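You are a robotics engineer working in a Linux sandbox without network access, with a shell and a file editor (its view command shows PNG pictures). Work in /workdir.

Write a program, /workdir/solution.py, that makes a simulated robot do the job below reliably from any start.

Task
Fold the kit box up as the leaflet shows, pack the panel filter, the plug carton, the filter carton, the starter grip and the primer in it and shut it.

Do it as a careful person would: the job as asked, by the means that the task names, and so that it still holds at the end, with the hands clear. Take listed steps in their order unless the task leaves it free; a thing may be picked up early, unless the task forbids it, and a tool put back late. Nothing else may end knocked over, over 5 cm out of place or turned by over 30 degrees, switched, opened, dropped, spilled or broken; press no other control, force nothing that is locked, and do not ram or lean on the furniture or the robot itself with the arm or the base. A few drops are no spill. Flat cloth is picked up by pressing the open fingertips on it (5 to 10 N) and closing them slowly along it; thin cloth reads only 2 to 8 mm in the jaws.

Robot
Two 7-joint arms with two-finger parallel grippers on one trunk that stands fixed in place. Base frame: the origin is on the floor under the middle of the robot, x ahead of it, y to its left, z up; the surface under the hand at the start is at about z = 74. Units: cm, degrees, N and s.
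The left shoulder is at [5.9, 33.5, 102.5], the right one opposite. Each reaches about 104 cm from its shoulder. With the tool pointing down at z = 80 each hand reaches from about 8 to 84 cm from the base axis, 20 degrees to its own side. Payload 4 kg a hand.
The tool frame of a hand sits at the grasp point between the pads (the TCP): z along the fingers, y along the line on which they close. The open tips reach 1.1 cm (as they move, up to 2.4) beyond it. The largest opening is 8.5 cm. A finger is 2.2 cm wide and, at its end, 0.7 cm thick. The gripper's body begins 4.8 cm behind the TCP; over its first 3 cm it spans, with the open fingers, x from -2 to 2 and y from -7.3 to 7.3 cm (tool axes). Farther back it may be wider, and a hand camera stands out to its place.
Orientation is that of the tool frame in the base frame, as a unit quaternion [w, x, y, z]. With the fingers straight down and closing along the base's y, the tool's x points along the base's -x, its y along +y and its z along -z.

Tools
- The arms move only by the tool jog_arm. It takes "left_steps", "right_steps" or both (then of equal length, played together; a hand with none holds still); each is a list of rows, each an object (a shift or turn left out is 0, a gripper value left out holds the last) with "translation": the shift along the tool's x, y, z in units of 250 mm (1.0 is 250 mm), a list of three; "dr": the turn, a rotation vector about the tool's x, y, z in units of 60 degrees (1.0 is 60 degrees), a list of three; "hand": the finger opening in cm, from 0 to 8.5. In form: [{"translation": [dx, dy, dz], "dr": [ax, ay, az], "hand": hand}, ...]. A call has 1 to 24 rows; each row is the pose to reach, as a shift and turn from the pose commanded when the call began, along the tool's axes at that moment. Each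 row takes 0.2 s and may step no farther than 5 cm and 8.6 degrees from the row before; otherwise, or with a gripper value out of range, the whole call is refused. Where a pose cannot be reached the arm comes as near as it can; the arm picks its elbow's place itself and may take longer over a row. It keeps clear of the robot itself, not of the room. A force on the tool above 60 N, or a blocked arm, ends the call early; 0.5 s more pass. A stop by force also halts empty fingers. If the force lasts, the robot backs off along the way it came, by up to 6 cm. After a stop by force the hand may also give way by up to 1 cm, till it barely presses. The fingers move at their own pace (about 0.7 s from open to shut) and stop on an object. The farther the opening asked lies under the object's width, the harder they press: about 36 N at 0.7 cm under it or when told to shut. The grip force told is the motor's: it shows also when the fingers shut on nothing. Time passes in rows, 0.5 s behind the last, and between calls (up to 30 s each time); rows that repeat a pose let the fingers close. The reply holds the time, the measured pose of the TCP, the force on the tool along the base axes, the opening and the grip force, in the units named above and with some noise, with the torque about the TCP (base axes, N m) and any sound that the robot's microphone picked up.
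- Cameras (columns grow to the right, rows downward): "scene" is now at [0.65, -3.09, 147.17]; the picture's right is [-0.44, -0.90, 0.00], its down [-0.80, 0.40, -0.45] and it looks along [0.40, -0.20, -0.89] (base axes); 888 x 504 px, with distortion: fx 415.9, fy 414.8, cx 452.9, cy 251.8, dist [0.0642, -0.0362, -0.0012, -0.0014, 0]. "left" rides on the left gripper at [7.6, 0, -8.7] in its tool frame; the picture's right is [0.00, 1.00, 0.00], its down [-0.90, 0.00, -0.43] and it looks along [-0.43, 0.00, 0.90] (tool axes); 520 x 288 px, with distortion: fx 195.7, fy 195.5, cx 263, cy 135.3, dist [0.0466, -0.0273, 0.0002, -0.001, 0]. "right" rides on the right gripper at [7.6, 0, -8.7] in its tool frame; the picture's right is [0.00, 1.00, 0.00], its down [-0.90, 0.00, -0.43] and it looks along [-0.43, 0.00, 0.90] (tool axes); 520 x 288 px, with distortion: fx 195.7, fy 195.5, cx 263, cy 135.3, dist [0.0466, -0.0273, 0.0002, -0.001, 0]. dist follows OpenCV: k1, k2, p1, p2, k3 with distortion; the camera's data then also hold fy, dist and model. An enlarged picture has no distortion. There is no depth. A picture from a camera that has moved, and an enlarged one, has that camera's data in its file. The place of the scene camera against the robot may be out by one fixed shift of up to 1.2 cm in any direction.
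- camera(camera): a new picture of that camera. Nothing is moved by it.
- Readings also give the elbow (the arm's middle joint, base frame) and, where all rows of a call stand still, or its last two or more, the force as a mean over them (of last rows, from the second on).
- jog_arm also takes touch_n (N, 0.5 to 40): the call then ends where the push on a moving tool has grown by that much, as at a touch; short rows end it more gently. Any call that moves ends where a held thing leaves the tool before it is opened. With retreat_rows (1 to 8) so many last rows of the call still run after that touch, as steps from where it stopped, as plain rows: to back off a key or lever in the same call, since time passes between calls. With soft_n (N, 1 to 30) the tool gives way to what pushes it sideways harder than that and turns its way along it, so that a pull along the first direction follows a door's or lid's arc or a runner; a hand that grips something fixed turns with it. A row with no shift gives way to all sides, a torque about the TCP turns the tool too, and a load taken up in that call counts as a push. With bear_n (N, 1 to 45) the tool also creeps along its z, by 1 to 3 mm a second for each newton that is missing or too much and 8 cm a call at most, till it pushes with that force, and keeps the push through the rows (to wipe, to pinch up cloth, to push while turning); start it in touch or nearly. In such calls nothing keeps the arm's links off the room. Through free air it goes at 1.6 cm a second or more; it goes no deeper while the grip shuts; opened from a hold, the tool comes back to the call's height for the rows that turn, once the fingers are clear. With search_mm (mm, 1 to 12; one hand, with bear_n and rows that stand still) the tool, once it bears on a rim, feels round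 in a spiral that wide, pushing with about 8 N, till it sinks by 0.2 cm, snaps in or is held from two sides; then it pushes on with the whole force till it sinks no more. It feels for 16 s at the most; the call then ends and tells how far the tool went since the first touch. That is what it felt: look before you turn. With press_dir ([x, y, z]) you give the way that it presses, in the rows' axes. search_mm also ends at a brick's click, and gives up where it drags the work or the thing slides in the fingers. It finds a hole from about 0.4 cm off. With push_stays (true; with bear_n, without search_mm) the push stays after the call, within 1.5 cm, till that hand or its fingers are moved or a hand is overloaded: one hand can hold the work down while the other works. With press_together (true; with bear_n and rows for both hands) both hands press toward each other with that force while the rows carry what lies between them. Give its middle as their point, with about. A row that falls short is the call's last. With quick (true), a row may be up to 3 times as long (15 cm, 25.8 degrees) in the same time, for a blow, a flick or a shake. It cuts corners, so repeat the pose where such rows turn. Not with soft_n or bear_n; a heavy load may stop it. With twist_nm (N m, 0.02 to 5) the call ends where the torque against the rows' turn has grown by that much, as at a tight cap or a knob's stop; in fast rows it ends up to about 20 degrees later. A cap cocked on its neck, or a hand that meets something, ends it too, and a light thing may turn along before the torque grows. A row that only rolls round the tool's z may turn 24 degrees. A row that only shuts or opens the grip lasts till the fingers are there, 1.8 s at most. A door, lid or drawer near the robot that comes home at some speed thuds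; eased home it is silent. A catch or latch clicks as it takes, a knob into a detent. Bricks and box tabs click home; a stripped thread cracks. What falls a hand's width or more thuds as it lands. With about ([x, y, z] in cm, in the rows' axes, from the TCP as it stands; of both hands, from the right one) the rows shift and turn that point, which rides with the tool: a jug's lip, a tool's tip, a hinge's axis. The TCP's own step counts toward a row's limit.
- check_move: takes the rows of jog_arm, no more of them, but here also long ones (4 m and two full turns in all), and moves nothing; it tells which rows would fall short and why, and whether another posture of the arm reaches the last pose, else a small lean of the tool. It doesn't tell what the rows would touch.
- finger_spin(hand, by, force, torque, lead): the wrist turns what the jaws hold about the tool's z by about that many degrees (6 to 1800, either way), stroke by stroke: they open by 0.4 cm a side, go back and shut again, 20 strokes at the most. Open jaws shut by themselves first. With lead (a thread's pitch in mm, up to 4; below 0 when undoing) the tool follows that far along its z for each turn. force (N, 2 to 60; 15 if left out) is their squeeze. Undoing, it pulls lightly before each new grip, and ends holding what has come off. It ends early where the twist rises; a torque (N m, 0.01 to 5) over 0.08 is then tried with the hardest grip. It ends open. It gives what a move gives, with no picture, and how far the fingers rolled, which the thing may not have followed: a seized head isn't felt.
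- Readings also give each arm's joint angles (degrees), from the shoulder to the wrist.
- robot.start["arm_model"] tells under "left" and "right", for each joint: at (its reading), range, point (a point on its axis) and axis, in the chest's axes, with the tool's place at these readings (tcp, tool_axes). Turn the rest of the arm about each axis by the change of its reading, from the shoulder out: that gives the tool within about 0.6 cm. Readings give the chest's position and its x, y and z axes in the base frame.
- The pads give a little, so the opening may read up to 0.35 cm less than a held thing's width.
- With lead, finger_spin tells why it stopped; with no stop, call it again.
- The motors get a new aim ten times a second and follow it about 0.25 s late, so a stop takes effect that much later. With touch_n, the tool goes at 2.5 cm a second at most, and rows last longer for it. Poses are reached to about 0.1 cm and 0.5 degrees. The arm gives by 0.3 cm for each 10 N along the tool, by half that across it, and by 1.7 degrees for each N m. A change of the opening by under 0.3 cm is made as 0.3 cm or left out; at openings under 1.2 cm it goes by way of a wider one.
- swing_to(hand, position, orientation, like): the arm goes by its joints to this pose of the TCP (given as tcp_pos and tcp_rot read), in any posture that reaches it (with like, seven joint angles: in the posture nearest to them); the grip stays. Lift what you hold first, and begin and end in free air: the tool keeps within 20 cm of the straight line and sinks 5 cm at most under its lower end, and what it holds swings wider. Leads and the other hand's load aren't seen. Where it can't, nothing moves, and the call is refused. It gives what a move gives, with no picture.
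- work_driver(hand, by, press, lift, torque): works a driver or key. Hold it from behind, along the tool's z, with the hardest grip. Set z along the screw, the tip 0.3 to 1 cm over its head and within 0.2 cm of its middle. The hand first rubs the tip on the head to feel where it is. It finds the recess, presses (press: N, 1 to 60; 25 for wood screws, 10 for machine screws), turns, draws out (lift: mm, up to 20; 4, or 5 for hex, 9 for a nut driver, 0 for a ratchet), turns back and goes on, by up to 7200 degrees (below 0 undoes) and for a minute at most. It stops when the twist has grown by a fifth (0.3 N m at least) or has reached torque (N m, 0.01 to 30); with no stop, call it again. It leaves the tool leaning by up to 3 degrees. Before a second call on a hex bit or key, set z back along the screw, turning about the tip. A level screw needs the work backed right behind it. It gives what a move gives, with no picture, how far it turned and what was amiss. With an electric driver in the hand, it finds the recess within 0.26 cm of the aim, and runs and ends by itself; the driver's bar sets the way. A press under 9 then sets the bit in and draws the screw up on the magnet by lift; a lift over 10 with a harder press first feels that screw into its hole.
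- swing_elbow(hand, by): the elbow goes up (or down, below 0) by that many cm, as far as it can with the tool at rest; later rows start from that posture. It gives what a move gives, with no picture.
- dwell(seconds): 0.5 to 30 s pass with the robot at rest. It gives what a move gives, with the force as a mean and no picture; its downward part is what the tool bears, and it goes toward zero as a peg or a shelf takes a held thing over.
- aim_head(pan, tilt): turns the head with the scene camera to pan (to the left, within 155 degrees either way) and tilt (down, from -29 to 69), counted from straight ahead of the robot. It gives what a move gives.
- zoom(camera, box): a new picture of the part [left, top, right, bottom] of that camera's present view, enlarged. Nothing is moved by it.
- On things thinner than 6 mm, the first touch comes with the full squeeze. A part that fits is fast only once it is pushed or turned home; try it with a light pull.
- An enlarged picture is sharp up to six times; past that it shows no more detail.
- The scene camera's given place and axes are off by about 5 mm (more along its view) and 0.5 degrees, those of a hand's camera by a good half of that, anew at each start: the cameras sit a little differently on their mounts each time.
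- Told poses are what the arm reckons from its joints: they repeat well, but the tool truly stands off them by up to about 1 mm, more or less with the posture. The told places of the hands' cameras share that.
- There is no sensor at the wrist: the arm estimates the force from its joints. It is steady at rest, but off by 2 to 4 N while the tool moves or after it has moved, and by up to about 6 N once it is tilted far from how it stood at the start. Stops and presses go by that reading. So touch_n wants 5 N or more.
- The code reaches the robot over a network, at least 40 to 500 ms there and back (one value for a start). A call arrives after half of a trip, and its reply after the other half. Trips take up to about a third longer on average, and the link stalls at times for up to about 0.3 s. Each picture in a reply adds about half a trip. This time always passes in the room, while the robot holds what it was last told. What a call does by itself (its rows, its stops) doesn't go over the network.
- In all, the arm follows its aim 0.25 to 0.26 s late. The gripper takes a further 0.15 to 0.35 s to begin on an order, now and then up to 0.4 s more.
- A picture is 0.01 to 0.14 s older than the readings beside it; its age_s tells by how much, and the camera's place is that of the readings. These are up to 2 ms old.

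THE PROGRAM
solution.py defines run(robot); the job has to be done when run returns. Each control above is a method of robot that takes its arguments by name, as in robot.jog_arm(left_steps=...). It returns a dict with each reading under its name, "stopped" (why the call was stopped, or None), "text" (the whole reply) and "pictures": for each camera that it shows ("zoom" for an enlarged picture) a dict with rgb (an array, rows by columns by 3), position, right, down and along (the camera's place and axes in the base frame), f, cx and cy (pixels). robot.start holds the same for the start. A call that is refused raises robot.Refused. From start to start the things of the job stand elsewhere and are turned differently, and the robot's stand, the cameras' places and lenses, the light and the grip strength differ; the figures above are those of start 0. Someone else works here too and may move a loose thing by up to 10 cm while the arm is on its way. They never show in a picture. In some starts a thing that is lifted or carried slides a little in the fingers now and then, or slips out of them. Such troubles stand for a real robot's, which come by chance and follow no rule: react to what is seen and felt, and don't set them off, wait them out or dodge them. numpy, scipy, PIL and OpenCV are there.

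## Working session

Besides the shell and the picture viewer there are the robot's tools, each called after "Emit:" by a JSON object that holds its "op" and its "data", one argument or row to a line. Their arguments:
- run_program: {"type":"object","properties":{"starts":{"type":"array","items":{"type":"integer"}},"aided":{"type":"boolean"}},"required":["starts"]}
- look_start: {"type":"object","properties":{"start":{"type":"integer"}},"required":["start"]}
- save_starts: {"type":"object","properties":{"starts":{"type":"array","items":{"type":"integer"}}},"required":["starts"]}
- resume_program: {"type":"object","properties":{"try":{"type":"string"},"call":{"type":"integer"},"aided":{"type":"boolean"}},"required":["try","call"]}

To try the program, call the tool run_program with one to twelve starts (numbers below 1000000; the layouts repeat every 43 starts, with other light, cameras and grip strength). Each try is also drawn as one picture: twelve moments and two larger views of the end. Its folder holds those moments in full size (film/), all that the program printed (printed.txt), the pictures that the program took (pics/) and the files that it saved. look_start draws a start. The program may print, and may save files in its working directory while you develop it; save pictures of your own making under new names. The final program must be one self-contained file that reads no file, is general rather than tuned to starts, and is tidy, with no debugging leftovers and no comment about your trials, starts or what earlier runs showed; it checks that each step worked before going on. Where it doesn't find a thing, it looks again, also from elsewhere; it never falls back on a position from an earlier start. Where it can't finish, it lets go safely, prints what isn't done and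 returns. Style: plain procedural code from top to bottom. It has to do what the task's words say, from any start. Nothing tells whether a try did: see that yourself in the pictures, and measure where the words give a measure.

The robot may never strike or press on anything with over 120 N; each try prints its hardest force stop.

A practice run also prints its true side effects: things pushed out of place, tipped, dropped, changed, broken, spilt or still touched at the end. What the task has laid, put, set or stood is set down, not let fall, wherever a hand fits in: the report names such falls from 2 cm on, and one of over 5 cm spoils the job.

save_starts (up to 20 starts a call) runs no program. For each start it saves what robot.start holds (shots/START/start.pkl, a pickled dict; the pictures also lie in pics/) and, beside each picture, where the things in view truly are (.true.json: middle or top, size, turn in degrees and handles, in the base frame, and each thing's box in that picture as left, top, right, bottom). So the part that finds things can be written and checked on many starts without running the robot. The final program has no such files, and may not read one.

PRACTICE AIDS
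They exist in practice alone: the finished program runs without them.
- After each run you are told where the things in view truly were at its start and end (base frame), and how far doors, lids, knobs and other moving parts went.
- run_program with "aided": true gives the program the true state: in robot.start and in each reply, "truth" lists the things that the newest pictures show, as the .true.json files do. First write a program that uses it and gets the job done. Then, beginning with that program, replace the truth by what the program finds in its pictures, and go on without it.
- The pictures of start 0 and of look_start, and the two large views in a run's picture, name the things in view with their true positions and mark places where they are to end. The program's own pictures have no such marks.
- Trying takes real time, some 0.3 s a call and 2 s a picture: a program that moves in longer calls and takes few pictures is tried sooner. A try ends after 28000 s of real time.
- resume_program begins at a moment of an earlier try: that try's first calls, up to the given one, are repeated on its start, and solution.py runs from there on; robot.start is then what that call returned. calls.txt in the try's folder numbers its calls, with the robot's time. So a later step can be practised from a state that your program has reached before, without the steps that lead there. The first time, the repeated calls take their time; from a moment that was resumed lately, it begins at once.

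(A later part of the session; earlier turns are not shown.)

Emit:
{"op": "run_program", "data": {
  "starts": [2,7,8,10,14,15,17,18],
  "aided": true
}}

```text
start 2: the program ran to its end; ended at 758 s after 386 calls; force stops 0; side effects: none; picture: runs/057_start2/film.png
truly, at the start (base frame, cm): kit box middle [54.0, 11.9, 74.1], turned -84.0 degrees; panel filter middle [49.1, 41.2, 75.0], turned 125.0 degrees; kit box inside top [54.1, 11.9, 74.3], turned -84.0 degrees; plug carton middle [34.1, 39.3, 75.1], turned -94.0 degrees; filter carton middle [62.7, -11.9, 75.1], turned 114.0 degrees; starter grip middle [44.2, -11.7, 74.9], turned -49.0 degrees; primer middle [66.0, 34.6, 75.1], turned -49.0 degrees; kit box right front ear middle [45.4, -1.1, 74.1], turned to -0.0 degrees (shut 90.0, open 0.0); kit box inner wall middle [38.9, 10.4, 74.1], turned to -0.0 degrees (shut 90.0, open 0.0); kit box wall top middle [41.6, 10.7, 74.1], turned to -0.0 degrees (shut 90.0, open 0.0); kit box front wall middle [44.4, 11.0, 74.1], turned to -0.0 degrees (shut 90.0, open 0.0); kit box right side middle [55.1, -0.2, 74.1], turned to 0.0 degrees (shut 90.0, open 0.0); kit box left front ear middle [43.1, 23.0, 74.1], turned to -0.0 degrees (shut 90.0, open 0.0); kit box left side middle [52.8, 24.0, 74.1], turned to 0.0 degrees (shut 90.0, open 0.0); kit box right back ear middle [64.7, 0.8, 74.1], turned to 0.0 degrees (shut 90.0, open 0.0); kit box left back ear middle [62.3, 24.9, 74.1], turned to 0.0 degrees (shut 90.0, open 0.0)
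truly, at the end (base frame, cm): kit box middle [44.6, 9.8, 74.1], turned -78.0 degrees; panel filter middle [42.0, 13.8, 75.3], turned -168.0 degrees; kit box inside top [44.8, 9.9, 74.3], turned -78.0 degrees; plug carton middle [47.2, 14.3, 75.4], turned -78.0 degrees; filter carton middle [43.9, 4.2, 75.4], turned 12.0 degrees; starter grip middle [48.7, 6.1, 75.2], turned -78.0 degrees; primer middle [43.3, 8.6, 75.4], turned -127.0 degrees; kit box left side middle [42.6, 19.3, 76.6], turned to 89.4 degrees (shut 90.0, open 0.0); kit box left lid wing middle [43.1, 18.9, 77.1], turned to 89.0 degrees (shut 90.0, open 0.0); kit box right side middle [46.7, 0.4, 76.6], turned to 89.4 degrees (shut 90.0, open 0.0); kit box right lid wing middle [47.0, 0.9, 77.1], turned to 89.0 degrees (shut 90.0, open 0.0); kit box left front ear middle [36.5, 15.0, 76.6], turned to 89.6 degrees (shut 90.0, open 0.0); kit box right front ear middle [39.4, 1.8, 76.6], turned to 89.6 degrees (shut 90.0, open 0.0); kit box left back ear middle [49.8, 18.0, 76.6], turned to 89.7 degrees (shut 90.0, open 0.0); kit box right back ear middle [52.8, 4.5, 76.6], turned to 89.7 degrees (shut 90.0, open 0.0); kit box wall top middle [37.9, 8.4, 79.1], turned to 76.8 degrees (shut 90.0, open 0.0)
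truly, parts that move: kit box right front ear turns from 90 (shut) to 0 (open) degrees: -0 at the start, -33.1 to 158.4 on the way, 89.6 at the end; kit box inner wall turns from 90 (shut) to 0 (open) degrees: -0 at the start, -0 to 146.4 on the way, 102.1 at the end; kit box wall top turns from 90 (shut) to 0 (open) degrees: -0 at the start, -0 to 80.6 on the way, 76.8 at the end; kit box front wall turns from 90 (shut) to 0 (open) degrees: -0 at the start, -0 to 91.7 on the way, 89.6 at the end; kit box right side turns from 90 (shut) to 0 (open) degrees: 0 at the start, 0 to 148.7 on the way, 89.4 at the end; kit box left front ear turns from 90 (shut) to 0 (open) degrees: -0 at the start, -31.6 to 156.3 on the way, 89.6 at the end; kit box left side turns from 90 (shut) to 0 (open) degrees: 0 at the start, 0 to 148.3 on the way, 89.4 at the end; kit box right back ear turns from 90 (shut) to 0 (open) degrees: 0 at the start, -33.1 to 157.6 on the way, 89.7 at the end
386 The kit box is folded, packed and shut.
386 end t=755

start 7: the program ran to its end; ended at 925 s after 431 calls; force stops 0; side effects: none; picture: runs/057_start7/film.png
truly, at the start (base frame, cm): kit box middle [47.8, 11.4, 74.1], turned -113.0 degrees; panel filter middle [62.1, 30.6, 75.0], turned -18.0 degrees; kit box inside top [47.9, 11.4, 74.3], turned -113.0 degrees; plug carton middle [27.4, 30.2, 75.1], turned -47.0 degrees; filter carton middle [49.0, -20.1, 75.1], turned 110.0 degrees; starter grip middle [35.3, -14.4, 74.9], turned 111.0 degrees; primer middle [51.1, 30.3, 75.1], turned 153.0 degrees; kit box right side middle [43.0, 0.3, 74.1], turned to 0.0 degrees (shut 90.0, open 0.0); kit box right front ear middle [34.1, 4.1, 74.1], turned to -0.0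 degrees (shut 90.0, open 0.0); kit box left front ear middle [43.6, 26.4, 74.1], turned to -0.0 degrees (shut 90.0, open 0.0); kit box left side middle [52.5, 22.6, 74.1], turned to 0.0 degrees (shut 90.0, open 0.0); kit box right back ear middle [51.8, -3.4, 74.1], turned to 0.0 degrees (shut 90.0, open 0.0); kit box front wall middle [38.9, 15.2, 74.1], turned to -0.0 degrees (shut 90.0, open 0.0); kit box wall top middle [36.4, 16.3, 74.1], turned to -0.0 degrees (shut 90.0, open 0.0); kit box left back ear middle [61.3, 18.8, 74.1], turned to 0.0 degrees (shut 90.0, open 0.0); kit box inner wall middle [33.8, 17.4, 74.1], turned to -0.0 degrees (shut 90.0, open 0.0)
truly, at the end (base frame, cm): kit box middle [44.4, 10.1, 74.1], turned -97.0 degrees; panel filter middle [43.6, 14.9, 75.3], turned -7.0 degrees; kit box inside top [44.6, 10.1, 74.3], turned -97.0 degrees; plug carton middle [48.7, 13.7, 75.4], turned -97.0 degrees; filter carton middle [41.9, 5.2, 75.4], turned -8.0 degrees; starter grip middle [47.2, 5.4, 75.2], turned 82.0 degrees; primer middle [42.7, 9.7, 75.4], turned 52.0 degrees; kit box left side middle [45.6, 19.7, 76.6], turned to 89.5 degrees (shut 90.0, open 0.0); kit box left lid wing middle [46.0, 19.2, 77.0], turned to 89.4 degrees (shut 90.0, open 0.0); kit box right side middle [43.2, 0.5, 76.6], turned to 89.5 degrees (shut 90.0, open 0.0); kit box right lid wing middle [43.7, 0.9, 77.0], turned to 89.4 degrees (shut 90.0, open 0.0); kit box right front ear middle [36.8, 4.3, 76.6], turned to 89.6 degrees (shut 90.0, open 0.0); kit box left back ear middle [52.0, 16.2, 76.6], turned to 89.8 degrees (shut 90.0, open 0.0); kit box right back ear middle [50.3, 2.4, 76.6], turned to 89.9 degrees (shut 90.0, open 0.0); kit box wall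 top middle [37.6, 11.0, 79.2], turned to 72.2 degrees (shut 90.0, open 0.0); kit box lid middle [45.1, 10.0, 78.9], turned to 94.0 degrees (shut 90.0, open 0.0)
truly, parts that move: kit box right side turns from 90 (shut) to 0 (open) degrees: 0 at the start, 0 to 148.8 on the way, 89.5 at the end; kit box right front ear turns from 90 (shut) to 0 (open) degrees: -0 at the start, -33.6 to 157.9 on the way, 89.6 at the end; kit box left front ear turns from 90 (shut) to 0 (open) degrees: -0 at the start, -28 to 159.4 on the way, 89.6 at the end; kit box left side turns from 90 (shut) to 0 (open) degrees: 0 at the start, 0 to 147.2 on the way, 89.5 at the end; kit box right back ear turns from 90 (shut) to 0 (open) degrees: 0 at the start, -33.5 to 155.9 on the way, 89.9 at the end; kit box front wall turns from 90 (shut) to 0 (open) degrees: -0 at the start, -0 to 91.5 on the way, 89.7 at the end; kit box wall top turns from 90 (shut) to 0 (open) degrees: -0 at the start, -0 to 80.7 on the way, 72.2 at the end; kit box left back ear turns from 90 (shut) to 0 (open) degrees: 0 at the start, -28 to 156.7 on the way, 89.8 at the end
170 Trouble on the way to roll the front wall in: the tabs have not clicked home.
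227 Trouble on the way to fold the back wall: a pose is out of reach.
431 The kit box is folded, packed and shut.
431 end t=922

start 8: the program ran to its end; ended at 767 s after 390 calls; force stops 0; side effects: none; picture: runs/057_start8/film.png
truly, at the start (base frame, cm): kit box middle [51.6, 1.3, 74.1], turned -98.0 degrees; panel filter middle [33.4, 17.4, 75.0], turned -75.0 degrees; kit box inside top [51.8, 1.3, 74.3], turned -98.0 degrees; plug carton middle [41.3, 29.6, 75.1], turned 160.0 degrees; filter carton middle [39.1, -18.4, 75.1], turned -40.0 degrees; starter grip middle [50.2, -21.3, 74.9], turned 74.0 degrees; primer middle [70.9, 31.8, 75.1], turned -144.0 degrees; kit box right side middle [49.9, -10.7, 74.1], turned to 0.0 degrees (shut 90.0, open 0.0); kit box right back ear middle [59.4, -12.0, 74.1], turned to 0.0 degrees (shut 90.0, open 0.0); kit box left side middle [53.2, 13.3, 74.1], turned to 0.0 degrees (shut 90.0, open 0.0); kit box left back ear middle [62.7, 12.0, 74.1], turned to 0.0 degrees (shut 90.0, open 0.0); kit box right front ear middle [40.3, -9.4, 74.1], turned to -0.0 degrees (shut 90.0, open 0.0); kit box left front ear middle [43.6, 14.6, 74.1], turned to -0.0 degrees (shut 90.0, open 0.0); kit box right lid wing middle [68.9, -12.3, 74.1], turned to 0.0 degrees (shut 90.0, open 0.0); kit box back wall middle [61.1, 0.0, 74.1], turned to -0.0 degrees (shut 90.0, open 0.0); kit box front wall middle [42.0, 2.6, 74.1], turned to -0.0 degrees (shut 90.0, open 0.0)
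truly, at the end (base frame, cm): kit box middle [44.1, -2.0, 74.1], turned -101.0 degrees; kit box inside top [44.3, -2.0, 74.3], turned -101.0 degrees; kit box right side middle [42.2, -11.5, 76.6], turned to 89.4 degrees (shut 90.0, open 0.0); kit box left side middle [46.0, 7.5, 76.6], turned to 89.4 degrees (shut 90.0, open 0.0); kit box right lid wing middle [42.7, -11.1, 77.0], turned to 89.0 degrees (shut 90.0, open 0.0); kit box left lid wing middle [46.4, 7.0, 77.0], turned to 88.6 degrees (shut 90.0, open 0.0); kit box left front ear middle [38.7, 6.0, 76.6], turned to 89.6 degrees (shut 90.0, open 0.0); kit box right front ear middle [36.1, -7.2, 76.6], turned to 89.6 degrees (shut 90.0, open 0.0); kit box right back ear middle [49.4, -10.1, 76.6], turned to 89.7 degrees (shut 90.0, open 0.0); kit box left back ear middle [52.2, 3.4, 76.6], turned to 89.6 degrees (shut 90.0, open 0.0); kit box wall top middle [37.4, -0.6, 79.1], turned to 75.1 degrees (shut 90.0, open 0.0); kit box lid middle [44.8, -2.1, 78.9], turned to 93.8 degrees (shut 90.0, open 0.0); kit box inner wall middle [37.8, -0.7, 76.8], turned to 103.8 degrees (shut 90.0, open 0.0); kit box lid flap middle [38.2, -0.8, 76.7], turned to 85.9 degrees (shut 90.0, open 0.0); kit box front wall middle [37.1, -0.6, 76.6], turned to 89.6 degrees (shut 90.0, open 0.0); kit box back wall middle [51.2, -3.4, 76.6], turned to 87.5 degrees (shut 90.0, open 0.0)
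truly, parts that move: kit box right side turns from 90 (shut) to 0 (open) degrees: 0 at the start, 0 to 150 on the way, 89.4 at the end; kit box right back ear turns from 90 (shut) to 0 (open) degrees: 0 at the start, -37.9 to 156.9 on the way, 89.7 at the end; kit box left side turns from 90 (shut) to 0 (open) degrees: 0 at the start, 0 to 148.3 on the way, 89.4 at the end; kit box left back ear turns from 90 (shut) to 0 (open) degrees: 0 at the start, -31.6 to 154.4 on the way, 89.6 at the end; kit box right front ear turns from 90 (shut) to 0 (open) degrees: -0 at the start, -37.9 to 158.1 on the way, 89.6 at the end; kit box left front ear turns from 90 (shut) to 0 (open) degrees: -0 at the start, -31.6 to 158.3 on the way, 89.6 at the end; kit box right lid wing turns from 90 (shut) to 0 (open) degrees: 0 at the start, 0 to 169.7 on the way, 89 at the end; kit box back wall turns from 90 (shut) to 0 (open) degrees: -0 at the start, -0 to 90.5 on the way, 87.5 at the end
390 The kit box is folded, packed and shut.
390 end t=765

start 10: the program ran to its end; ended at 720 s after 384 calls; force stops 0; side effects: none; picture: runs/057_start10/film.png
truly, at the start (base frame, cm): kit box middle [48.0, 0.8, 74.1], turned -106.0 degrees; panel filter middle [47.4, 31.4, 75.0], turned 40.0 degrees; kit box inside top [48.2, 0.8, 74.3], turned -106.0 degrees; plug carton middle [33.7, 25.1, 75.1], turned -148.0 degrees; filter carton middle [34.2, -16.8, 75.1], turned -175.0 degrees; starter grip middle [41.3, -28.7, 74.9], turned -166.0 degrees; primer middle [73.4, 16.4, 75.1], turned 166.0 degrees; kit box right back ear middle [54.0, -13.4, 74.1], turned to 0.0 degrees (shut 90.0, open 0.0); kit box right side middle [44.7, -10.8, 74.1], turned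 to 0.0 degrees (shut 90.0, open 0.0); kit box left front ear middle [41.9, 15.1, 74.1], turned to -0.0 degrees (shut 90.0, open 0.0); kit box left side middle [51.3, 12.5, 74.1], turned to 0.0 degrees (shut 90.0, open 0.0); kit box right lid wing middle [63.3, -15.0, 74.1], turned to 0.0 degrees (shut 90.0, open 0.0); kit box back wall middle [57.3, -1.8, 74.1], turned to -0.0 degrees (shut 90.0, open 0.0); kit box lid middle [66.1, -4.2, 74.1], turned to -0.0 degrees (shut 90.0, open 0.0); kit box left back ear middle [60.5, 9.9, 74.1], turned to 0.0 degrees (shut 90.0, open 0.0); kit box right front ear middle [35.4, -8.2, 74.1], turned to -0.0 degrees (shut 90.0, open 0.0)
truly, at the end (base frame, cm): kit box middle [44.3, -2.2, 74.1], turned -102.0 degrees; kit box inside top [44.5, -2.3, 74.3], turned -102.0 degrees; kit box right side middle [42.3, -11.7, 76.6], turned to 89.5 degrees (shut 90.0, open 0.0); kit box right lid wing middle [42.8, -11.3, 77.0], turned to 89.3 degrees (shut 90.0, open 0.0); kit box left side middle [46.3, 7.2, 76.6], turned to 89.5 degrees (shut 90.0, open 0.0); kit box left lid wing middle [46.7, 6.7, 77.0], turned to 88.9 degrees (shut 90.0, open 0.0); kit box left front ear middle [39.0, 5.8, 76.6], turned to 89.6 degrees (shut 90.0, open 0.0); kit box right front ear middle [36.2, -7.4, 76.6], turned to 89.6 degrees (shut 90.0, open 0.0); kit box right back ear middle [49.5, -10.4, 76.6], turned to 89.8 degrees (shut 90.0, open 0.0); kit box left back ear middle [52.4, 3.1, 76.6], turned to 89.8 degrees (shut 90.0, open 0.0); kit box wall top middle [37.6, -0.8, 79.2], turned to 73.5 degrees (shut 90.0, open 0.0); kit box lid middle [45.0, -2.4, 78.9], turned to 93.9 degrees (shut 90.0, open 0.0); kit box inner wall middle [38.0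, -0.9, 76.8], turned to 105.3 degrees (shut 90.0, open 0.0); kit box lid flap middle [38.4, -1.0, 76.7], turned to 85.9 degrees (shut 90.0, open 0.0); kit box front wall middle [37.3, -0.7, 76.6], turned to 89.7 degrees (shut 90.0, open 0.0); kit box back wall middle [51.4, -3.7, 76.6], turned to 87.5 degrees (shut 90.0, open 0.0)
truly, parts that move: kit box right back ear turns from 90 (shut) to 0 (open) degrees: 0 at the start, -38.1 to 156.1 on the way, 89.8 at the end; kit box right side turns from 90 (shut) to 0 (open) degrees: 0 at the start, 0 to 150.1 on the way, 89.5 at the end; kit box left front ear turns from 90 (shut) to 0 (open) degrees: -0 at the start, -32.5 to 157.2 on the way, 89.6 at the end; kit box left side turns from 90 (shut) to 0 (open) degrees: 0 at the start, 0 to 148.5 on the way, 89.5 at the end; kit box right lid wing turns from 90 (shut) to 0 (open) degrees: 0 at the start, 0 to 169.7 on the way, 89.3 at the end; kit box back wall turns from 90 (shut) to 0 (open) degrees: -0 at the start, -0 to 90.5 on the way, 87.5 at the end; kit box lid turns from 90 (shut) to 0 (open) degrees: -0 at the start, -0 to 93.9 on the way, 93.9 at the end; kit box left back ear turns from 90 (shut) to 0 (open) degrees: 0 at the start, -32.5 to 156 on the way, 89.8 at the end
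384 The kit box is folded, packed and shut.
384 end t=718

start 14: the program ran to its end; ended at 799 s after 419 calls; force stops 0; side effects: none; picture: runs/057_start14/film.png
truly, at the start (base frame, cm): kit box middle [52.1, 1.0, 74.1], turned -103.0 degrees; panel filter middle [43.9, 25.8, 75.0], turned 91.0 degrees; kit box inside top [52.2, 1.0, 74.3], turned -103.0 degrees; plug carton middle [55.9, 30.9, 75.1], turned 153.0 degrees; filter carton middle [34.3, -17.0, 75.1], turned -9.0 degrees; starter grip middle [51.8, -31.2, 74.9], turned 173.0 degrees; primer middle [37.0, 27.1, 75.1], turned 38.0 degrees; kit box right side middle [49.4, -10.8, 74.1], turned to 0.0 degrees (shut 90.0, open 0.0); kit box right back ear middle [58.8, -12.9, 74.1], turned to 0.0 degrees (shut 90.0, open 0.0); kit box back wall middle [61.5, -1.1, 74.1], turned to -0.0 degrees (shut 90.0, open 0.0); kit box right front ear middle [39.9, -8.7, 74.1], turned to -0.0 degrees (shut 90.0, open 0.0); kit box right lid wing middle [68.2, -13.9, 74.1], turned to 0.0 degrees (shut 90.0, open 0.0); kit box left front ear middle [45.2, 14.9, 74.1], turned to -0.0 degrees (shut 90.0, open 0.0); kit box front wall middle [42.7, 3.1, 74.1], turned to -0.0 degrees (shut 90.0, open 0.0); kit box left side middle [54.7, 12.8, 74.1], turned to 0.0 degrees (shut 90.0, open 0.0); kit box lid middle [70.3, -3.1, 74.1], turned to 0.0 degrees (shut 90.0, open 0.0)
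truly, at the end (base frame, cm): kit box middle [44.0, 5.6, 74.1], turned -77.0 degrees; panel filter middle [41.6, 9.8, 75.3], turned -167.0 degrees; kit box inside top [44.2, 5.6, 74.3], turned -77.0 degrees; plug carton middle [46.7, 10.1, 75.4], turned 103.0 degrees; filter carton middle [43.3, 0.0, 75.4], turned 14.0 degrees; starter grip middle [48.4, 1.8, 75.2], turned -76.0 degrees; primer middle [42.6, 4.4, 75.4], turned -38.0 degrees; kit box left side middle [41.8, 15.0, 76.6], turned to 89.5 degrees (shut 90.0, open 0.0); kit box left lid wing middle [42.4, 14.7, 77.0], turned to 89.1 degrees (shut 90.0, open 0.0); kit box right side middle [46.2, -3.8, 76.6], turned to 89.5 degrees (shut 90.0, open 0.0); kit box right lid wing middle [46.6, -3.3, 77.0], turned to 89.8 degrees (shut 90.0, open 0.0); kit box right front ear middle [38.9, -2.6, 76.6], turned to 89.6 degrees (shut 90.0, open 0.0); kit box left front ear middle [35.8, 10.6, 76.6], turned to 89.6 degrees (shut 90.0, open 0.0); kit box left back ear middle [49.1, 13.9, 76.6], turned to 89.7 degrees (shut 90.0, open 0.0); kit box right back ear middle [52.2, 0.4, 76.6], turned to 89.7 degrees (shut 90.0, open 0.0); kit box wall top middle [37.3, 4.0, 79.1], turned to 75.9 degrees (shut 90.0, open 0.0)
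truly, parts that move: kit box right side turns from 90 (shut) to 0 (open) degrees: 0 at the start, 0 to 151.7 on the way, 89.5 at the end; kit box right back ear turns from 90 (shut) to 0 (open) degrees: 0 at the start, -43.9 to 156 on the way, 89.7 at the end; kit box back wall turns from 90 (shut) to 0 (open) degrees: -0 at the start, -0.1 to 90.5 on the way, 87.6 at the end; kit box right front ear turns from 90 (shut) to 0 (open) degrees: -0 at the start, -43.9 to 156.7 on the way, 89.6 at the end; kit box right lid wing turns from 90 (shut) to 0 (open) degrees: 0 at the start, 0 to 172 on the way, 89.8 at the end; kit box left front ear turns from 90 (shut) to 0 (open) degrees: -0 at the start, -35.4 to 159.1 on the way, 89.6 at the end; kit box front wall turns from 90 (shut) to 0 (open) degrees: -0 at the start, -0 to 90.6 on the way, 89.6 at the end; kit box left side turns from 90 (shut) to 0 (open) degrees: 0 at the start, 0 to 149.4 on the way, 89.5 at the end
160 Trouble on the way to roll the front wall in: the tabs have not clicked home.
311 Trouble on the way to pack the starter grip: the starter grip slipped out of the hand.
419 The kit box is folded, packed and shut.
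419 end t=797

start 15: the program ran to its end; ended at 899 s after 455 calls; force stops 0; side effects: none; picture: runs/057_start15/film.png
truly, at the start (base frame, cm): kit box middle [50.6, 5.1, 74.1], turned -83.0 degrees; panel filter middle [57.7, 34.3, 75.0], turned -54.0 degrees; kit box inside top [50.8, 5.1, 74.3], turned -83.0 degrees; plug carton middle [43.0, 24.7, 75.1], turned 172.0 degrees; filter carton middle [39.7, -20.2, 75.1], turned -86.0 degrees; starter grip middle [47.6, -35.5, 74.9], turned -176.0 degrees; primer middle [70.9, 36.2, 75.1], turned 173.0 degrees; kit box right side middle [52.0, -7.0, 74.1], turned to 0.0 degrees (shut 90.0, open 0.0); kit box right back ear middle [61.5, -5.8, 74.1], turned to 0.0 degrees (shut 90.0, open 0.0); kit box right front ear middle [42.3, -8.1, 74.1], turned to -0.0 degrees (shut 90.0, open 0.0); kit box left back ear middle [58.8, 18.2, 74.1], turned to 0.0 degrees (shut 90.0, open 0.0); kit box left side middle [49.3, 17.1, 74.1], turned to 0.0 degrees (shut 90.0, open 0.0); kit box back wall middle [60.2, 6.2, 74.1], turned to -0.0 degrees (shut 90.0, open 0.0); kit box left lid wing middle [68.3, 18.2, 74.1], turned to 0.0 degrees (shut 90.0, open 0.0); kit box right lid wing middle [70.8, -3.7, 74.1], turned to 0.0 degrees (shut 90.0, open 0.0); kit box front wall middle [41.1, 4.0, 74.1], turned to -0.0 degrees (shut 90.0, open 0.0)
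truly, at the end (base frame, cm): kit box middle [46.5, 6.1, 74.1], turned -78.0 degrees; panel filter middle [44.1, 10.3, 75.3], turned 11.0 degrees; kit box inside top [46.6, 6.1, 74.3], turned -78.0 degrees; plug carton middle [49.5, 10.7, 75.4], turned 102.0 degrees; filter carton middle [45.7, 0.6, 75.4], turned -168.0 degrees; starter grip middle [50.7, 2.5, 75.2], turned -79.0 degrees; primer middle [45.0, 5.0, 75.4], turned 92.0 degrees; kit box left side middle [44.5, 15.5, 76.6], turned to 89.7 degrees (shut 90.0, open 0.0); kit box left lid wing middle [45.1, 15.2, 76.9], turned to 89.9 degrees (shut 90.0, open 0.0); kit box right side middle [48.5, -3.4, 76.6], turned to 89.7 degrees (shut 90.0, open 0.0); kit box right lid wing middle [48.8, -2.9, 76.9], turned to 89.0 degrees (shut 90.0, open 0.0); kit box left front ear middle [38.4, 11.2, 76.6], turned to 89.6 degrees (shut 90.0, open 0.0); kit box right front ear middle [41.2, -1.9, 76.6], turned to 89.6 degrees (shut 90.0, open 0.0); kit box left back ear middle [51.7, 14.2, 76.6], turned to 89.9 degrees (shut 90.0, open 0.0); kit box right back ear middle [54.6, 0.7, 76.6], turned to 89.8 degrees (shut 90.0, open 0.0); kit box wall top middle [39.8, 4.6, 79.1], turned to 74.3 degrees (shut 90.0, open 0.0)
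truly, parts that move: kit box right side turns from 90 (shut) to 0 (open) degrees: 0 at the start, 0 to 148.6 on the way, 89.7 at the end; kit box right back ear turns from 90 (shut) to 0 (open) degrees: 0 at the start, -32.7 to 155.5 on the way, 89.8 at the end; kit box right front ear turns from 90 (shut) to 0 (open) degrees: -0 at the start, -32.8 to 156.5 on the way, 89.6 at the end; kit box left back ear turns from 90 (shut) to 0 (open) degrees: 0 at the start, -34 to 156 on the way, 89.9 at the end; kit box left side turns from 90 (shut) to 0 (open) degrees: 0 at the start, 0 to 149 on the way, 89.7 at the end; kit box back wall turns from 90 (shut) to 0 (open) degrees: -0 at the start, -0 to 90.5 on the way, 86.7 at the end; kit box left lid wing turns from 90 (shut) to 0 (open) degrees: 0 at the start, 0 to 171.4 on the way, 89.9 at the end; kit box right lid wing turns from 90 (shut) to 0 (open) degrees: 0 at the start, 0 to 168 on the way, 89 at the end
174 Trouble on the way to roll the front wall in: the tabs have not clicked home.
212 Trouble on the way to fold the back wall: the box is not seen as it should be.
345 Trouble on the way to pack the starter grip: the starter grip does not lie in its place.
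455 The kit box is folded, packed and shut.
455 end t=897

start 17: the program ran to its end; ended at 377 s after 193 calls; force stops 1, the hardest at 60 N; side effects: none; picture: runs/057_start17/film.png
truly, at the start (base frame, cm): kit box middle [53.1, 10.1, 74.1], turned -109.0 degrees; panel filter middle [38.3, -9.4, 75.0], turned -29.0 degrees; kit box inside top [53.3, 10.1, 74.3], turned -109.0 degrees; plug carton middle [72.1, 25.9, 75.1], turned -93.0 degrees; filter carton middle [54.0, -25.7, 75.1], turned -153.0 degrees; starter grip middle [48.9, -11.8, 74.9], turned -92.0 degrees; primer middle [57.8, 31.8, 75.1], turned -180.0 degrees; kit box left side middle [57.0, 21.6, 74.1], turned to 0.0 degrees (shut 90.0, open 0.0); kit box left front ear middle [47.8, 24.7, 74.1], turned to -0.0 degrees (shut 90.0, open 0.0); kit box left back ear middle [66.1, 18.5, 74.1], turned to 0.0 degrees (shut 90.0, open 0.0); kit box front wall middle [44.0, 13.2, 74.1], turned to -0.0 degrees (shut 90.0, open 0.0); kit box wall top middle [41.4, 14.1, 74.1], turned to -0.0 degrees (shut 90.0, open 0.0); kit box inner wall middle [38.8, 14.9, 74.1], turned to -0.0 degrees (shut 90.0, open 0.0); kit box left lid wing middle [74.7, 14.5, 74.1], turned to 0.0 degrees (shut 90.0, open 0.0); kit box back wall middle [62.3, 7.0, 74.1], turned to -0.0 degrees (shut 90.0, open 0.0); kit box right side middle [49.3, -1.4, 74.1], turned to 0.0 degrees (shut 90.0, open 0.0)
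truly, at the end (base frame, cm): kit box middle [53.8, 9.6, 74.2], turned -100.0 degrees; panel filter middle [38.3, -9.4, 75.0], turned -29.0 degrees; kit box inside top [54.0, 9.5, 74.3], turned -100.0 degrees; plug carton middle [72.1, 25.9, 75.1], turned -93.0 degrees; filter carton middle [54.0, -25.7, 75.1], turned -153.0 degrees; starter grip middle [48.9, -11.8, 74.9], turned -92.0 degrees; primer middle [57.8, 31.8, 75.1], turned -180.0 degrees; kit box left front ear middle [48.1, 18.2, 77.3], turned to 81.7 degrees (shut 90.0, open 0.0); kit box left side middle [55.7, 19.7, 76.5], turned to 75.2 degrees (shut 90.0, open 0.0)
truly, parts that move: kit box left side turns from 90 (shut) to 0 (open) degrees: 0 at the start, 0 to 147.8 on the way, 75.2 at the end; kit box left front ear turns from 90 (shut) to 0 (open) degrees: -0 at the start, -29.8 to 159 on the way, 81.7 at the end; kit box left back ear turns from 90 (shut) to 0 (open) degrees: 0 at the start, -29.8 to 157.6 on the way, 81.6 at the end; kit box front wall turns from 90 (shut) to 0 (open) degrees: -0 at the start, -0 to 2.6 on the way, 0 at the end; kit box wall top turns from 90 (shut) to 0 (open) degrees: -0 at the start, -0 to 14.7 on the way, 2.8 at the end; kit box inner wall turns from 90 (shut) to 0 (open) degrees: -0 at the start, -0 to 57.9 on the way, 29.2 at the end; kit box left lid wing turns from 90 (shut) to 0 (open) degrees: 0 at the start, 0 to 0 on the way, 0 at the end; kit box back wall turns from 90 (shut) to 0 (open) degrees: -0 at the start, -0 to -0 on the way, 0 at the end
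137 Trouble on the way to roll the front wall in: stopped in row 10 (left hand): the force on the tool passed its limit at 60 N (the readings are from after the stop); the commanded pose is now the measured one.
169 Trouble on the way to roll the front wall in: the tabs have not clicked home.
191 Trouble on the way to roll the front wall in: the front wall does not stay off the table.
193 stopped by harness
193 end t=377

start 18: the program ran to its end; ended at 814 s after 402 calls; force stops 0; side effects: none; picture: runs/057_start18/film.png
truly, at the start (base frame, cm): kit box middle [55.4, 5.0, 74.1], turned -106.0 degrees; panel filter middle [74.6, 24.7, 75.0], turned -171.0 degrees; kit box inside top [55.5, 5.0, 74.3], turned -106.0 degrees; plug carton middle [49.4, 33.9, 75.1], turned 68.0 degrees; filter carton middle [41.6, -14.5, 75.1], turned 39.0 degrees; starter grip middle [59.3, -21.7, 74.9], turned -157.0 degrees; primer middle [60.8, 22.9, 75.1], turned 135.0 degrees; kit box left front ear middle [49.4, 19.4, 74.1], turned to -0.0 degrees (shut 90.0, open 0.0); kit box left side middle [58.7, 16.7, 74.1], turned to 0.0 degrees (shut 90.0, open 0.0); kit box right side middle [52.0, -6.6, 74.1], turned to 0.0 degrees (shut 90.0, open 0.0); kit box right back ear middle [61.2, -9.3, 74.1], turned to 0.0 degrees (shut 90.0, open 0.0); kit box left back ear middle [67.9, 14.0, 74.1], turned to 0.0 degrees (shut 90.0, open 0.0); kit box right front ear middle [42.6, -3.9, 74.1], turned to -0.0 degrees (shut 90.0, open 0.0); kit box front wall middle [46.1, 7.7, 74.1], turned to -0.0 degrees (shut 90.0, open 0.0); kit box right lid wing middle [70.5, -10.9, 74.1], turned to 0.0 degrees (shut 90.0, open 0.0); kit box wall top middle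 [43.4, 8.5, 74.1], turned to -0.0 degrees (shut 90.0, open 0.0)
truly, at the end (base frame, cm): kit box middle [46.3, 4.1, 74.1], turned -83.0 degrees; panel filter middle [44.2, 8.6, 75.3], turned -173.0 degrees; kit box inside top [46.5, 4.1, 74.3], turned -83.0 degrees; plug carton middle [49.4, 8.4, 75.4], turned 97.0 degrees; filter carton middle [44.9, -1.4, 75.4], turned 7.0 degrees; starter grip middle [50.1, -0.1, 75.2], turned -82.0 degrees; primer middle [44.7, 3.1, 75.4], turned 52.0 degrees; kit box left side middle [45.2, 13.7, 76.6], turned to 89.5 degrees (shut 90.0, open 0.0); kit box left lid wing middle [45.7, 13.3, 77.0], turned to 89.5 degrees (shut 90.0, open 0.0); kit box right side middle [47.4, -5.6, 76.6], turned to 89.5 degrees (shut 90.0, open 0.0); kit box right lid wing middle [47.8, -5.1, 77.0], turned to 89.2 degrees (shut 90.0, open 0.0); kit box right front ear middle [40.3, -3.4, 76.6], turned to 89.6 degrees (shut 90.0, open 0.0); kit box left front ear middle [38.7, 10.0, 76.6], turned to 89.6 degrees (shut 90.0, open 0.0); kit box left back ear middle [52.3, 11.7, 76.6], turned to 89.8 degrees (shut 90.0, open 0.0); kit box right back ear middle [53.9, -2.0, 76.6], turned to 89.7 degrees (shut 90.0, open 0.0); kit box wall top middle [39.5, 3.3, 79.1], turned to 75.1 degrees (shut 90.0, open 0.0)
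truly, parts that move: kit box left front ear turns from 90 (shut) to 0 (open) degrees: -0 at the start, -32 to 157.9 on the way, 89.6 at the end; kit box left side turns from 90 (shut) to 0 (open) degrees: 0 at the start, 0 to 148.4 on the way, 89.5 at the end; kit box right side turns from 90 (shut) to 0 (open) degrees: 0 at the start, 0 to 150.6 on the way, 89.5 at the end; kit box right back ear turns from 90 (shut) to 0 (open) degrees: 0 at the start, -39.8 to 156.1 on the way, 89.7 at the end; kit box left back ear turns from 90 (shut) to 0 (open) degrees: 0 at the start, -31.9 to 157.7 on the way, 89.8 at the end; kit box right front ear turns from 90 (shut) to 0 (open) degrees: -0 at the start, -39.9 to 156.9 on the way, 89.6 at the end; kit box front wall turns from 90 (shut) to 0 (open) degrees: -0 at the start, -0 to 91.2 on the way, 89.6 at the end; kit box right lid wing turns from 90 (shut) to 0 (open) degrees: 0 at the start, 0 to 169.6 on the way, 89.2 at the end
324 Trouble on the way to pack the filter carton: the filter carton is not in the hand.
402 The kit box is folded, packed and shut.
402 end t=812
```

```bash
cd /workdir; f() { ./lg 057_start$1 $2 $3 | sed 's/, /,/g; s/fold_front_wall\///' | cut -c1-150; echo; }; f 7 151 169; f 14 142 159
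```

```text
151    . roll_front_wall/travel l[0,-10.3,9] F[1,-1,-0] w8.47/0 r[2.6,2.9,0.9] F[-1,1,20] w0/23
152    . roll_front_wall l[0,-9.8,3.2] F[0,-0,1] w8.47/0 r[2.6,2.9,0.9] F[-1,1,20] w0/24
153    . roll_front_wall l[-0.1,-4.2,6.9] F[-3,-9,-6] w8.57/2 r[2.6,2.9,0.8] F[-3,3,21] w0/24
154    . roll_front_wall l[-0.1,-6,5.5] F[-2,-5,-2] w3.43/4 r[2.6,3,0.8] F[-2,3,22] w0/24
155    . roll_front_wall l[-0.1,-5.4,5.1] F[-5,-8,26] w3.71/10 r[2.6,3,0.9] F[-0,3,21] w0/24
156    . roll_front_wall l[-0.1,-5.3,4.6] F[-4,-10,34] w4.13/20 r[2.6,3,0.9] F[-0,3,20] w0/24
157    . roll_front_wall l[-0.1,-6.1,3.7] F[-5,-6,26] w2.45/19 r[2.6,3,0.9] F[-0,3,20] w0/24
158    . roll_front_wall l[-0.1,-6.7,2.6] F[-3,-8,24] w1.19/21 r[2.6,3,0.9] F[0,3,20] w0/24
159    . press_tabs_home l[0,-6.6,2.4] F[-2,-6,20] w0.91/26 r[5.9,-6.5,8.6] F[0,-2,0] w0/27
160    . press_tabs_home l[0,-6.6,2.4] F[-2,-6,20] w0.91/27 r[6,-6.3,6.9] F[1,-2,-1] w0/27
161    . press_tabs_home l[0,-6.6,2.4] F[-2,-6,19] w0.91/26 r[5.9,-6.1,6] F[3,-2,4] w0/28
162    . press_tabs_home l[0,-6.6,2.4] F[-2,-6,19] w0.91/26 r[5.8,-6,5.9] F[5,-1,13] w0/27
163    . press_tabs_home l[0,-6.6,2.4] F[-2,-6,19] w0.91/27 r[5.8,-5.8,5.7] F[3,2,18] w0/27
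164    . press_tabs_home l[0,-6.6,2.4] F[-3,-6,19] w0.91/27 r[5.9,-5.6,5.2] F[3,3,17] w0/28
165    . press_tabs_home l[0,-6.6,2.4] F[-3,-6,19] w0.91/26 r[5.9,-5.6,5.2] F[4,2,20] w0/27
166    . press_tabs_home l[0,-6.6,2.4] F[-3,-5,19] w0.91/26 r[5.9,-5.6,5.2] F[4,2,25] w0/28
167    . press_tabs_home l[-0,-6.6,2.4] F[-3,-5,18] w0.91/27 r[5.9,-5.6,5.2] F[5,2,29] w0/27
168    . press_tabs_home l[0,-6.6,2.3] F[-3,-6,18] w0.91/27 r[5.9,-6.2,6.8] F[-1,-0,0] w0/27
169    . grip l[0,-6.6,2.5] F[-2,-0,2] w3.53/1 r[5.9,-6.2,6.8] F[-1,-1,-1] w0/28

142    . roll_front_wall r[2.5,3.2,0.9] F[-0,5,27] w0/17
143    . roll_front_wall l[0,-5.8,5.5] F[0,1,-0] w3.56/1 r[2.5,3.2,0.9] F[0,5,27] w0/17
144    . roll_front_wall l[0,-5,5.3] F[-3,0,30] w3.88/8 r[2.5,3.1,0.9] F[-0,10,25] w0/17
145    . roll_front_wall l[0.1,-5.6,3.1] F[-1,0,9] w4.31/4 r[2.5,3.1,0.9] F[0,8,27] w0/17
146    . roll_front_wall l[0.1,-6.4,2.7] F[0,1,6] w4.09/6 r[2.5,3.1,0.9] F[0,8,28] w0/17
147    . roll_front_wall l[0.1,-6.3,2.5] F[-1,2,16] w4.15/7 r[2.5,3.1,0.9] F[0,8,28] w0/17
148    . press_tabs_home l[0.1,-6.4,2.3] F[-1,3,14] w4.19/7 r[6,-6.5,8.4] F[-1,1,-0] w0/22
149    . press_tabs_home l[0.1,-6.4,2.3] F[-0,3,14] w4.25/7 r[6,-6,6.7] F[-3,1,1] w0/22
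150    . press_tabs_home l[0.1,-6.4,2.2] F[-0,3,12] w4.25/6 r[5.9,-6.1,6.2] F[0,-1,13] w0/22
151    . press_tabs_home l[0,-6.4,2.2] F[-0,4,10] w4.28/6 r[5.9,-6.1,6.2] F[3,-4,27] w0/17
152    . press_tabs_home l[0,-6.5,2.1] F[-0,4,9] w4.28/6 r[5.9,-6.1,6.1] F[5,-7,35] w0/17
153    . press_tabs_home l[-0,-6.5,2] F[-1,4,8] w4.28/6 r[5.9,-6.1,6.1] F[5,-8,43] w0/17
154    . press_tabs_home l[-0.1,-6.6,2] F[-1,3,8] w4.19/6 r[5.8,-6.1,6] F[6,-8,47] w0/17
155    . press_tabs_home l[-0,-6.7,1.8] F[-3,2,9] w3.91/6 r[5.9,-6,6.7] F[-3,0,-1] w0/22
156   TXT stopped in row 1 (left hand): the held thing left the tool; the commanded pose is now the measured one
156    . grip l[-0.1,-6.7,2.5] F[-1,-1,5] w4.03/0 r[5.9,-6,6.7] F[-3,0,-1] w0/22
157    . grip r[6,-6,6.8] F[-2,2,-0] w0/22
158    . grip l[-0.1,-6.5,1.8] F[-2,0,9] w4.12/3 r[6,-6,6.8] F[-2,2,-0] w0/22
159   TXT stopped in row 3 (left hand): the held thing left the tool; the commanded pose is now the measured one
159    . park l[-0.8,-6.7,8.8] F[1,0,-1] w3.75/0 r[6.9,-6,9.3] F[-3,1,-1] w0/21
```

```bash
cd /workdir && f() { ./lg 057_start$1 $2 $3 | sed 's/, /,/g; s/fold_front_wall\///' | cut -c1-150; echo; }; f 17 128 172; f 15 152 173
```

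```text
128    . hold r[2.5,3,0.8] F[2,2,24] w0/24
129 LOC [52.6,10.1,-99.7] err[0,0.1,0.1] yaw0.3 | rbe=80 rs=79 rfe=81 lbe=82 ls=75 lfe=82
129 ANG front wall 0 true 0 scene:[0]
130 LOC [52.6,10.1,-99.7] err[0,0.1,0.1] yaw0.3 | rbe=80 rs=79 rfe=81 lbe=82 ls=75 lfe=82
131    . bend/travel l[-0,-18.7,7] F[1,0,-1] w0/27 r[2.5,3,0.8] F[0,2,23] w0/24
132    . fold_up/bend l[-0.1,-18.6,3.1] F[3,3,0] w0/28 r[2.5,2.9,0.8] F[0,2,23] w0/24
133    . bend/lower l[0.1,-18.6,1] F[3,2,-1] w0/27 r[2.5,3,0.8] F[0,2,23] w0/24
134    . fold_up/bend l[0.1,-18.6,1] F[3,2,-1] w0/27 r[2.5,3,0.8] F[0,2,23] w0/24
135    . fold_up/bend l[-0.1,-18.7,0] F[2,2,4] w0/27 r[2.5,2.9,0.8] F[0,2,23] w0/24
136    . fold_up/bend l[-0.2,-17.1,2.7] F[0,-13,2] w0/27 r[2.5,3,0.8] F[1,4,23] w0/24
137   TXT stopped in row 10 (left hand): the force on the tool passed its limit at 60 N (the readings are from after the stop); the commanded pose is 
137    . fold_up/bend l[-0.1,-13.3,4.4] F[2,1,0] w0/28 r[2.6,3.1,0.9] F[2,1,1] w0/27
137 PRINT Trouble on the way to roll the front wall in: stopped in row 10 (left hand): the force on the tool passed its limit at 60 N (the readings ar
138    . stow/park l[-40.3,-18.7,18.5] F[4,1,-1] w0/27 r[2.6,3,0.9] F[2,-1,2] w0/24
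139    . stow/park r[64.2,-0.8,18.6] F[2,1,1] w0/28
139 === STEP 3 roll the front wall in t=271
140    . stow/park l[-40.3,-18.7,18.6] F[2,1,-1] w0/28 r[64.1,-0.8,18.6] F[2,1,1] w0/27
141 PART plug carton scene err 0.37 1.1 tilt 0
141 PART starter grip scene err 0.31 1.3 tilt 0
141 PART panel filter scene err 0.35 -0.7 tilt 0
141 PART filter carton scene err 0.41 -0.9 tilt 0
142 LOC [54.5,9.9,-100.1] err[0,0.2,-0] yaw-0.1 | lfe=82 ls=75 iw=39
142 PLACE [54.5,9.9,-100.1] -> [54.5,9.9,-100.1] [] edge 28.25
143    . hold/travel r[2.6,3.1,9.6] F[2,-0,1] w0/27
144    fit 0.78
144 LOC [54.5,9.9,-100.1] err[0,0.2,-0] yaw-0.1 | rbe=80 rs=79 rfe=80 lbe=82 ls=75 lfe=82
145    . hold r[2.5,3,1.5] F[2,0,-0] w0/27
146    . hold r[2.4,3,0.8] F[4,-5,11] w0/24
147    . hold r[2.4,3,0.8] F[5,-1,22] w0/25
148    . hold r[2.5,3,0.9] F[-0,5,22] w0/24
149    fit 0.77
149 LOC [54.5,9.9,-100.1] err[0,0.1,0.1] yaw-0.1 | rbe=80 rs=79 rfe=80 lbe=82 ls=75 lfe=82 wt=5
149 ANG front wall 24 true 0 scene:[24]
150    . roll_front_wall/travel l[0,-10.4,9] F[1,1,-0] w8.52/0 r[2.5,3,0.9] F[1,5,23] w0/24
151    . roll_front_wall l[0,-9.8,3.2] F[2,3,1] w8.52/0 r[2.5,3,0.9] F[1,5,23] w0/24
152    . roll_front_wall l[0,-3.7,7.1] F[1,4,-2] w8.52/0 r[2.5,2.9,0.8] F[1,4,23] w0/23
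153    . roll_front_wall l[-0,-5.6,5.5] F[-0,3,-1] w3.52/0 r[2.5,2.9,0.8] F[2,4,23] w0/24
154    . roll_front_wall l[0,-5.7,3.5] F[4,2,1] w3.52/0 r[2.5,2.9,0.8] F[2,4,23] w0/24
155    . roll_front_wall l[-0,-5.6,2.7] F[2,1,0] w3.52/0 r[2.5,2.9,0.8] F[2,4,23] w0/24
156    . roll_front_wall l[-0,-6.3,2.3] F[2,0,-0] w1.88/0 r[2.5,2.8,0.8] F[2,4,23] w0/24
157    . roll_front_wall l[-0.1,-6.7,1.4] F[2,1,-2] w0.12/0 r[2.5,2.8,0.9] F[2,4,23] w0/24
158    . press_tabs_home l[-0,-6.7,1.4] F[2,1,-1] w0.12/0 r[6.1,-6.5,8.5] F[2,-1,0] w0/27
159    . press_tabs_home l[-0.1,-6.7,1.4] F[2,1,-1] w0.12/0 r[6.1,-6.3,6.9] F[1,-1,1] w0/28
160    . press_tabs_home l[-0.1,-6.7,1.4] F[2,1,-1] w0.12/0 r[6,-6.3,5.6] F[2,1,1] w0/27
161    . press_tabs_home l[-0.1,-6.7,1.4] F[2,1,-1] w0.12/0 r[6.1,-6.3,4.9] F[0,-2,1] w0/27
162    . press_tabs_home l[-0.1,-6.7,1.4] F[2,1,-1] w0.12/0 r[6,-6.3,4.4] F[1,1,0] w0/28
163    . press_tabs_home l[-0.1,-6.7,1.4] F[2,1,-1] w0.12/0 r[6,-6.3,4] F[1,-1,2] w0/27
164    . press_tabs_home l[-0.1,-6.7,1.4] F[2,1,-1] w0.12/0 r[6,-6.3,3.7] F[1,-3,1] w0/28
165    . press_tabs_home l[-0.1,-6.7,1.4] F[2,1,-1] w0.12/0 r[6,-6.3,3.4] F[2,-1,1] w0/27
166    . press_tabs_home l[-0.1,-6.7,1.4] F[2,1,-1] w0.12/0 r[6,-6.3,3.2] F[2,-1,-0] w0/27
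167    . press_tabs_home l[-0.1,-6.7,1.4] F[2,1,-1] w0.12/0 r[6,-6.3,6.8] F[1,-1,1] w0/27
168    . grip l[-0.1,-6.7,1.5] F[2,1,-2] w3.52/0 r[6,-6.3,6.8] F[1,-1,1] w0/27
169    . park l[-24.1,-6,15.7] F[2,1,-0] w3.52/0 r[24,-5.9,15.6] F[1,2,0] w0/27
169 PRINT Trouble on the way to roll the front wall in: the tabs have not clicked home.
170    . stow/park l[-40,-20.9,18.9] F[2,-1,-2] w3.52/0
171    . stow/park r[64.4,-2.3,18.6] F[1,-1,0] w0/27
171 === STEP 3 roll the front wall in t=336
172    . stow/park l[-40,-20.8,18.7] F[2,2,-2] w3.52/0 r[64.3,-2.2,18.6] F[0,0,1] w0/28

152    . roll_front_wall l[0.1,-9.8,3.1] F[-1,-1,0] w8.47/0 r[2.6,3,0.8] F[-1,5,24] w0/12
153    . roll_front_wall l[0,-4.2,6.9] F[-1,-11,-5] w8.57/1 r[2.6,3,0.8] F[-2,7,23] w0/12
154   TXT stopped in row 15 (left hand): the held thing left the tool; the commanded pose is now the measured one
154    . roll_front_wall l[0,-6,5.6] F[-1,-2,-0] w3.29/0 r[2.6,3,0.9] F[-0,-0,0] w0/18
155    . roll_front_wall r[2.6,3,0.8] F[1,3,27] w0/12
156    . roll_front_wall l[-0.1,-5.8,5.5] F[-2,-3,-1] w3.6/1 r[2.6,3,0.8] F[1,4,26] w0/12
157    . roll_front_wall l[0,-5.1,5.3] F[-8,-5,32] w3.89/9 r[2.6,3,0.8] F[2,7,26] w0/12
158    . roll_front_wall l[0.1,-5.7,3.2] F[1,-4,8] w4.92/5 r[2.6,3,0.8] F[1,3,26] w0/12
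159    . roll_front_wall l[0.1,-6.4,2.8] F[-0,-0,5] w4.51/2 r[2.6,3,0.8] F[1,2,27] w0/12
160   TXT stopped in row 6 (left hand): the held thing left the tool; the commanded pose is now the measured one
160    . roll_front_wall l[0,-6.4,2.5] F[-2,-3,6] w4.61/2 r[2.7,3,0.8] F[-1,-1,3] w0/12
161    . roll_front_wall r[2.7,3,0.8] F[2,3,26] w0/12
162    . roll_front_wall l[0.1,-6.6,2.1] F[-1,-1,10] w5.71/2 r[2.7,3,0.8] F[2,3,26] w0/12
163    . press_tabs_home l[0.1,-6.6,2] F[-1,-1,8] w5.83/2 r[5.9,-6.4,8.5] F[-0,1,-0] w0/18
164    . press_tabs_home l[0.1,-6.6,2] F[-1,-1,8] w5.83/1 r[5.9,-6.3,6.7] F[1,-0,0] w0/17
165    . press_tabs_home l[0.1,-6.7,2] F[-1,-1,7] w5.81/2 r[5.9,-6.2,6.1] F[4,-2,11] w0/18
166    . press_tabs_home l[0.1,-6.7,1.9] F[-1,-1,6] w5.69/2 r[5.9,-6.3,6] F[6,-5,22] w0/13
167    . press_tabs_home l[0.1,-6.6,1.9] F[-1,1,6] w5.16/2 r[5.9,-6.2,5.7] F[5,-4,26] w0/12
168    . press_tabs_home l[0,-6.6,1.9] F[-1,1,6] w5.16/2 r[5.9,-6.2,5.7] F[6,-5,34] w0/12
169    . press_tabs_home l[0,-6.5,1.9] F[-1,1,6] w5.11/2 r[5.9,-6.2,5.7] F[7,-7,40] w0/12
170    . press_tabs_home l[0,-6.6,1.9] F[-2,1,6] w5.11/2 r[5.8,-6.2,5.6] F[6,-8,45] w0/12
171    . press_tabs_home l[-0,-6.6,1.9] F[-2,1,6] w5.09/2 r[5.8,-6.3,5.6] F[7,-9,48] w0/12
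172    . press_tabs_home l[-0,-6.7,1.7] F[-1,-2,6] w4.73/1 r[6,-6.2,6.7] F[-0,0,-0] w0/18
173    . grip l[0,-6.7,1.9] F[0,-2,5] w4.63/2 r[6,-6.2,6.7] F[-0,0,-0] w0/17
```

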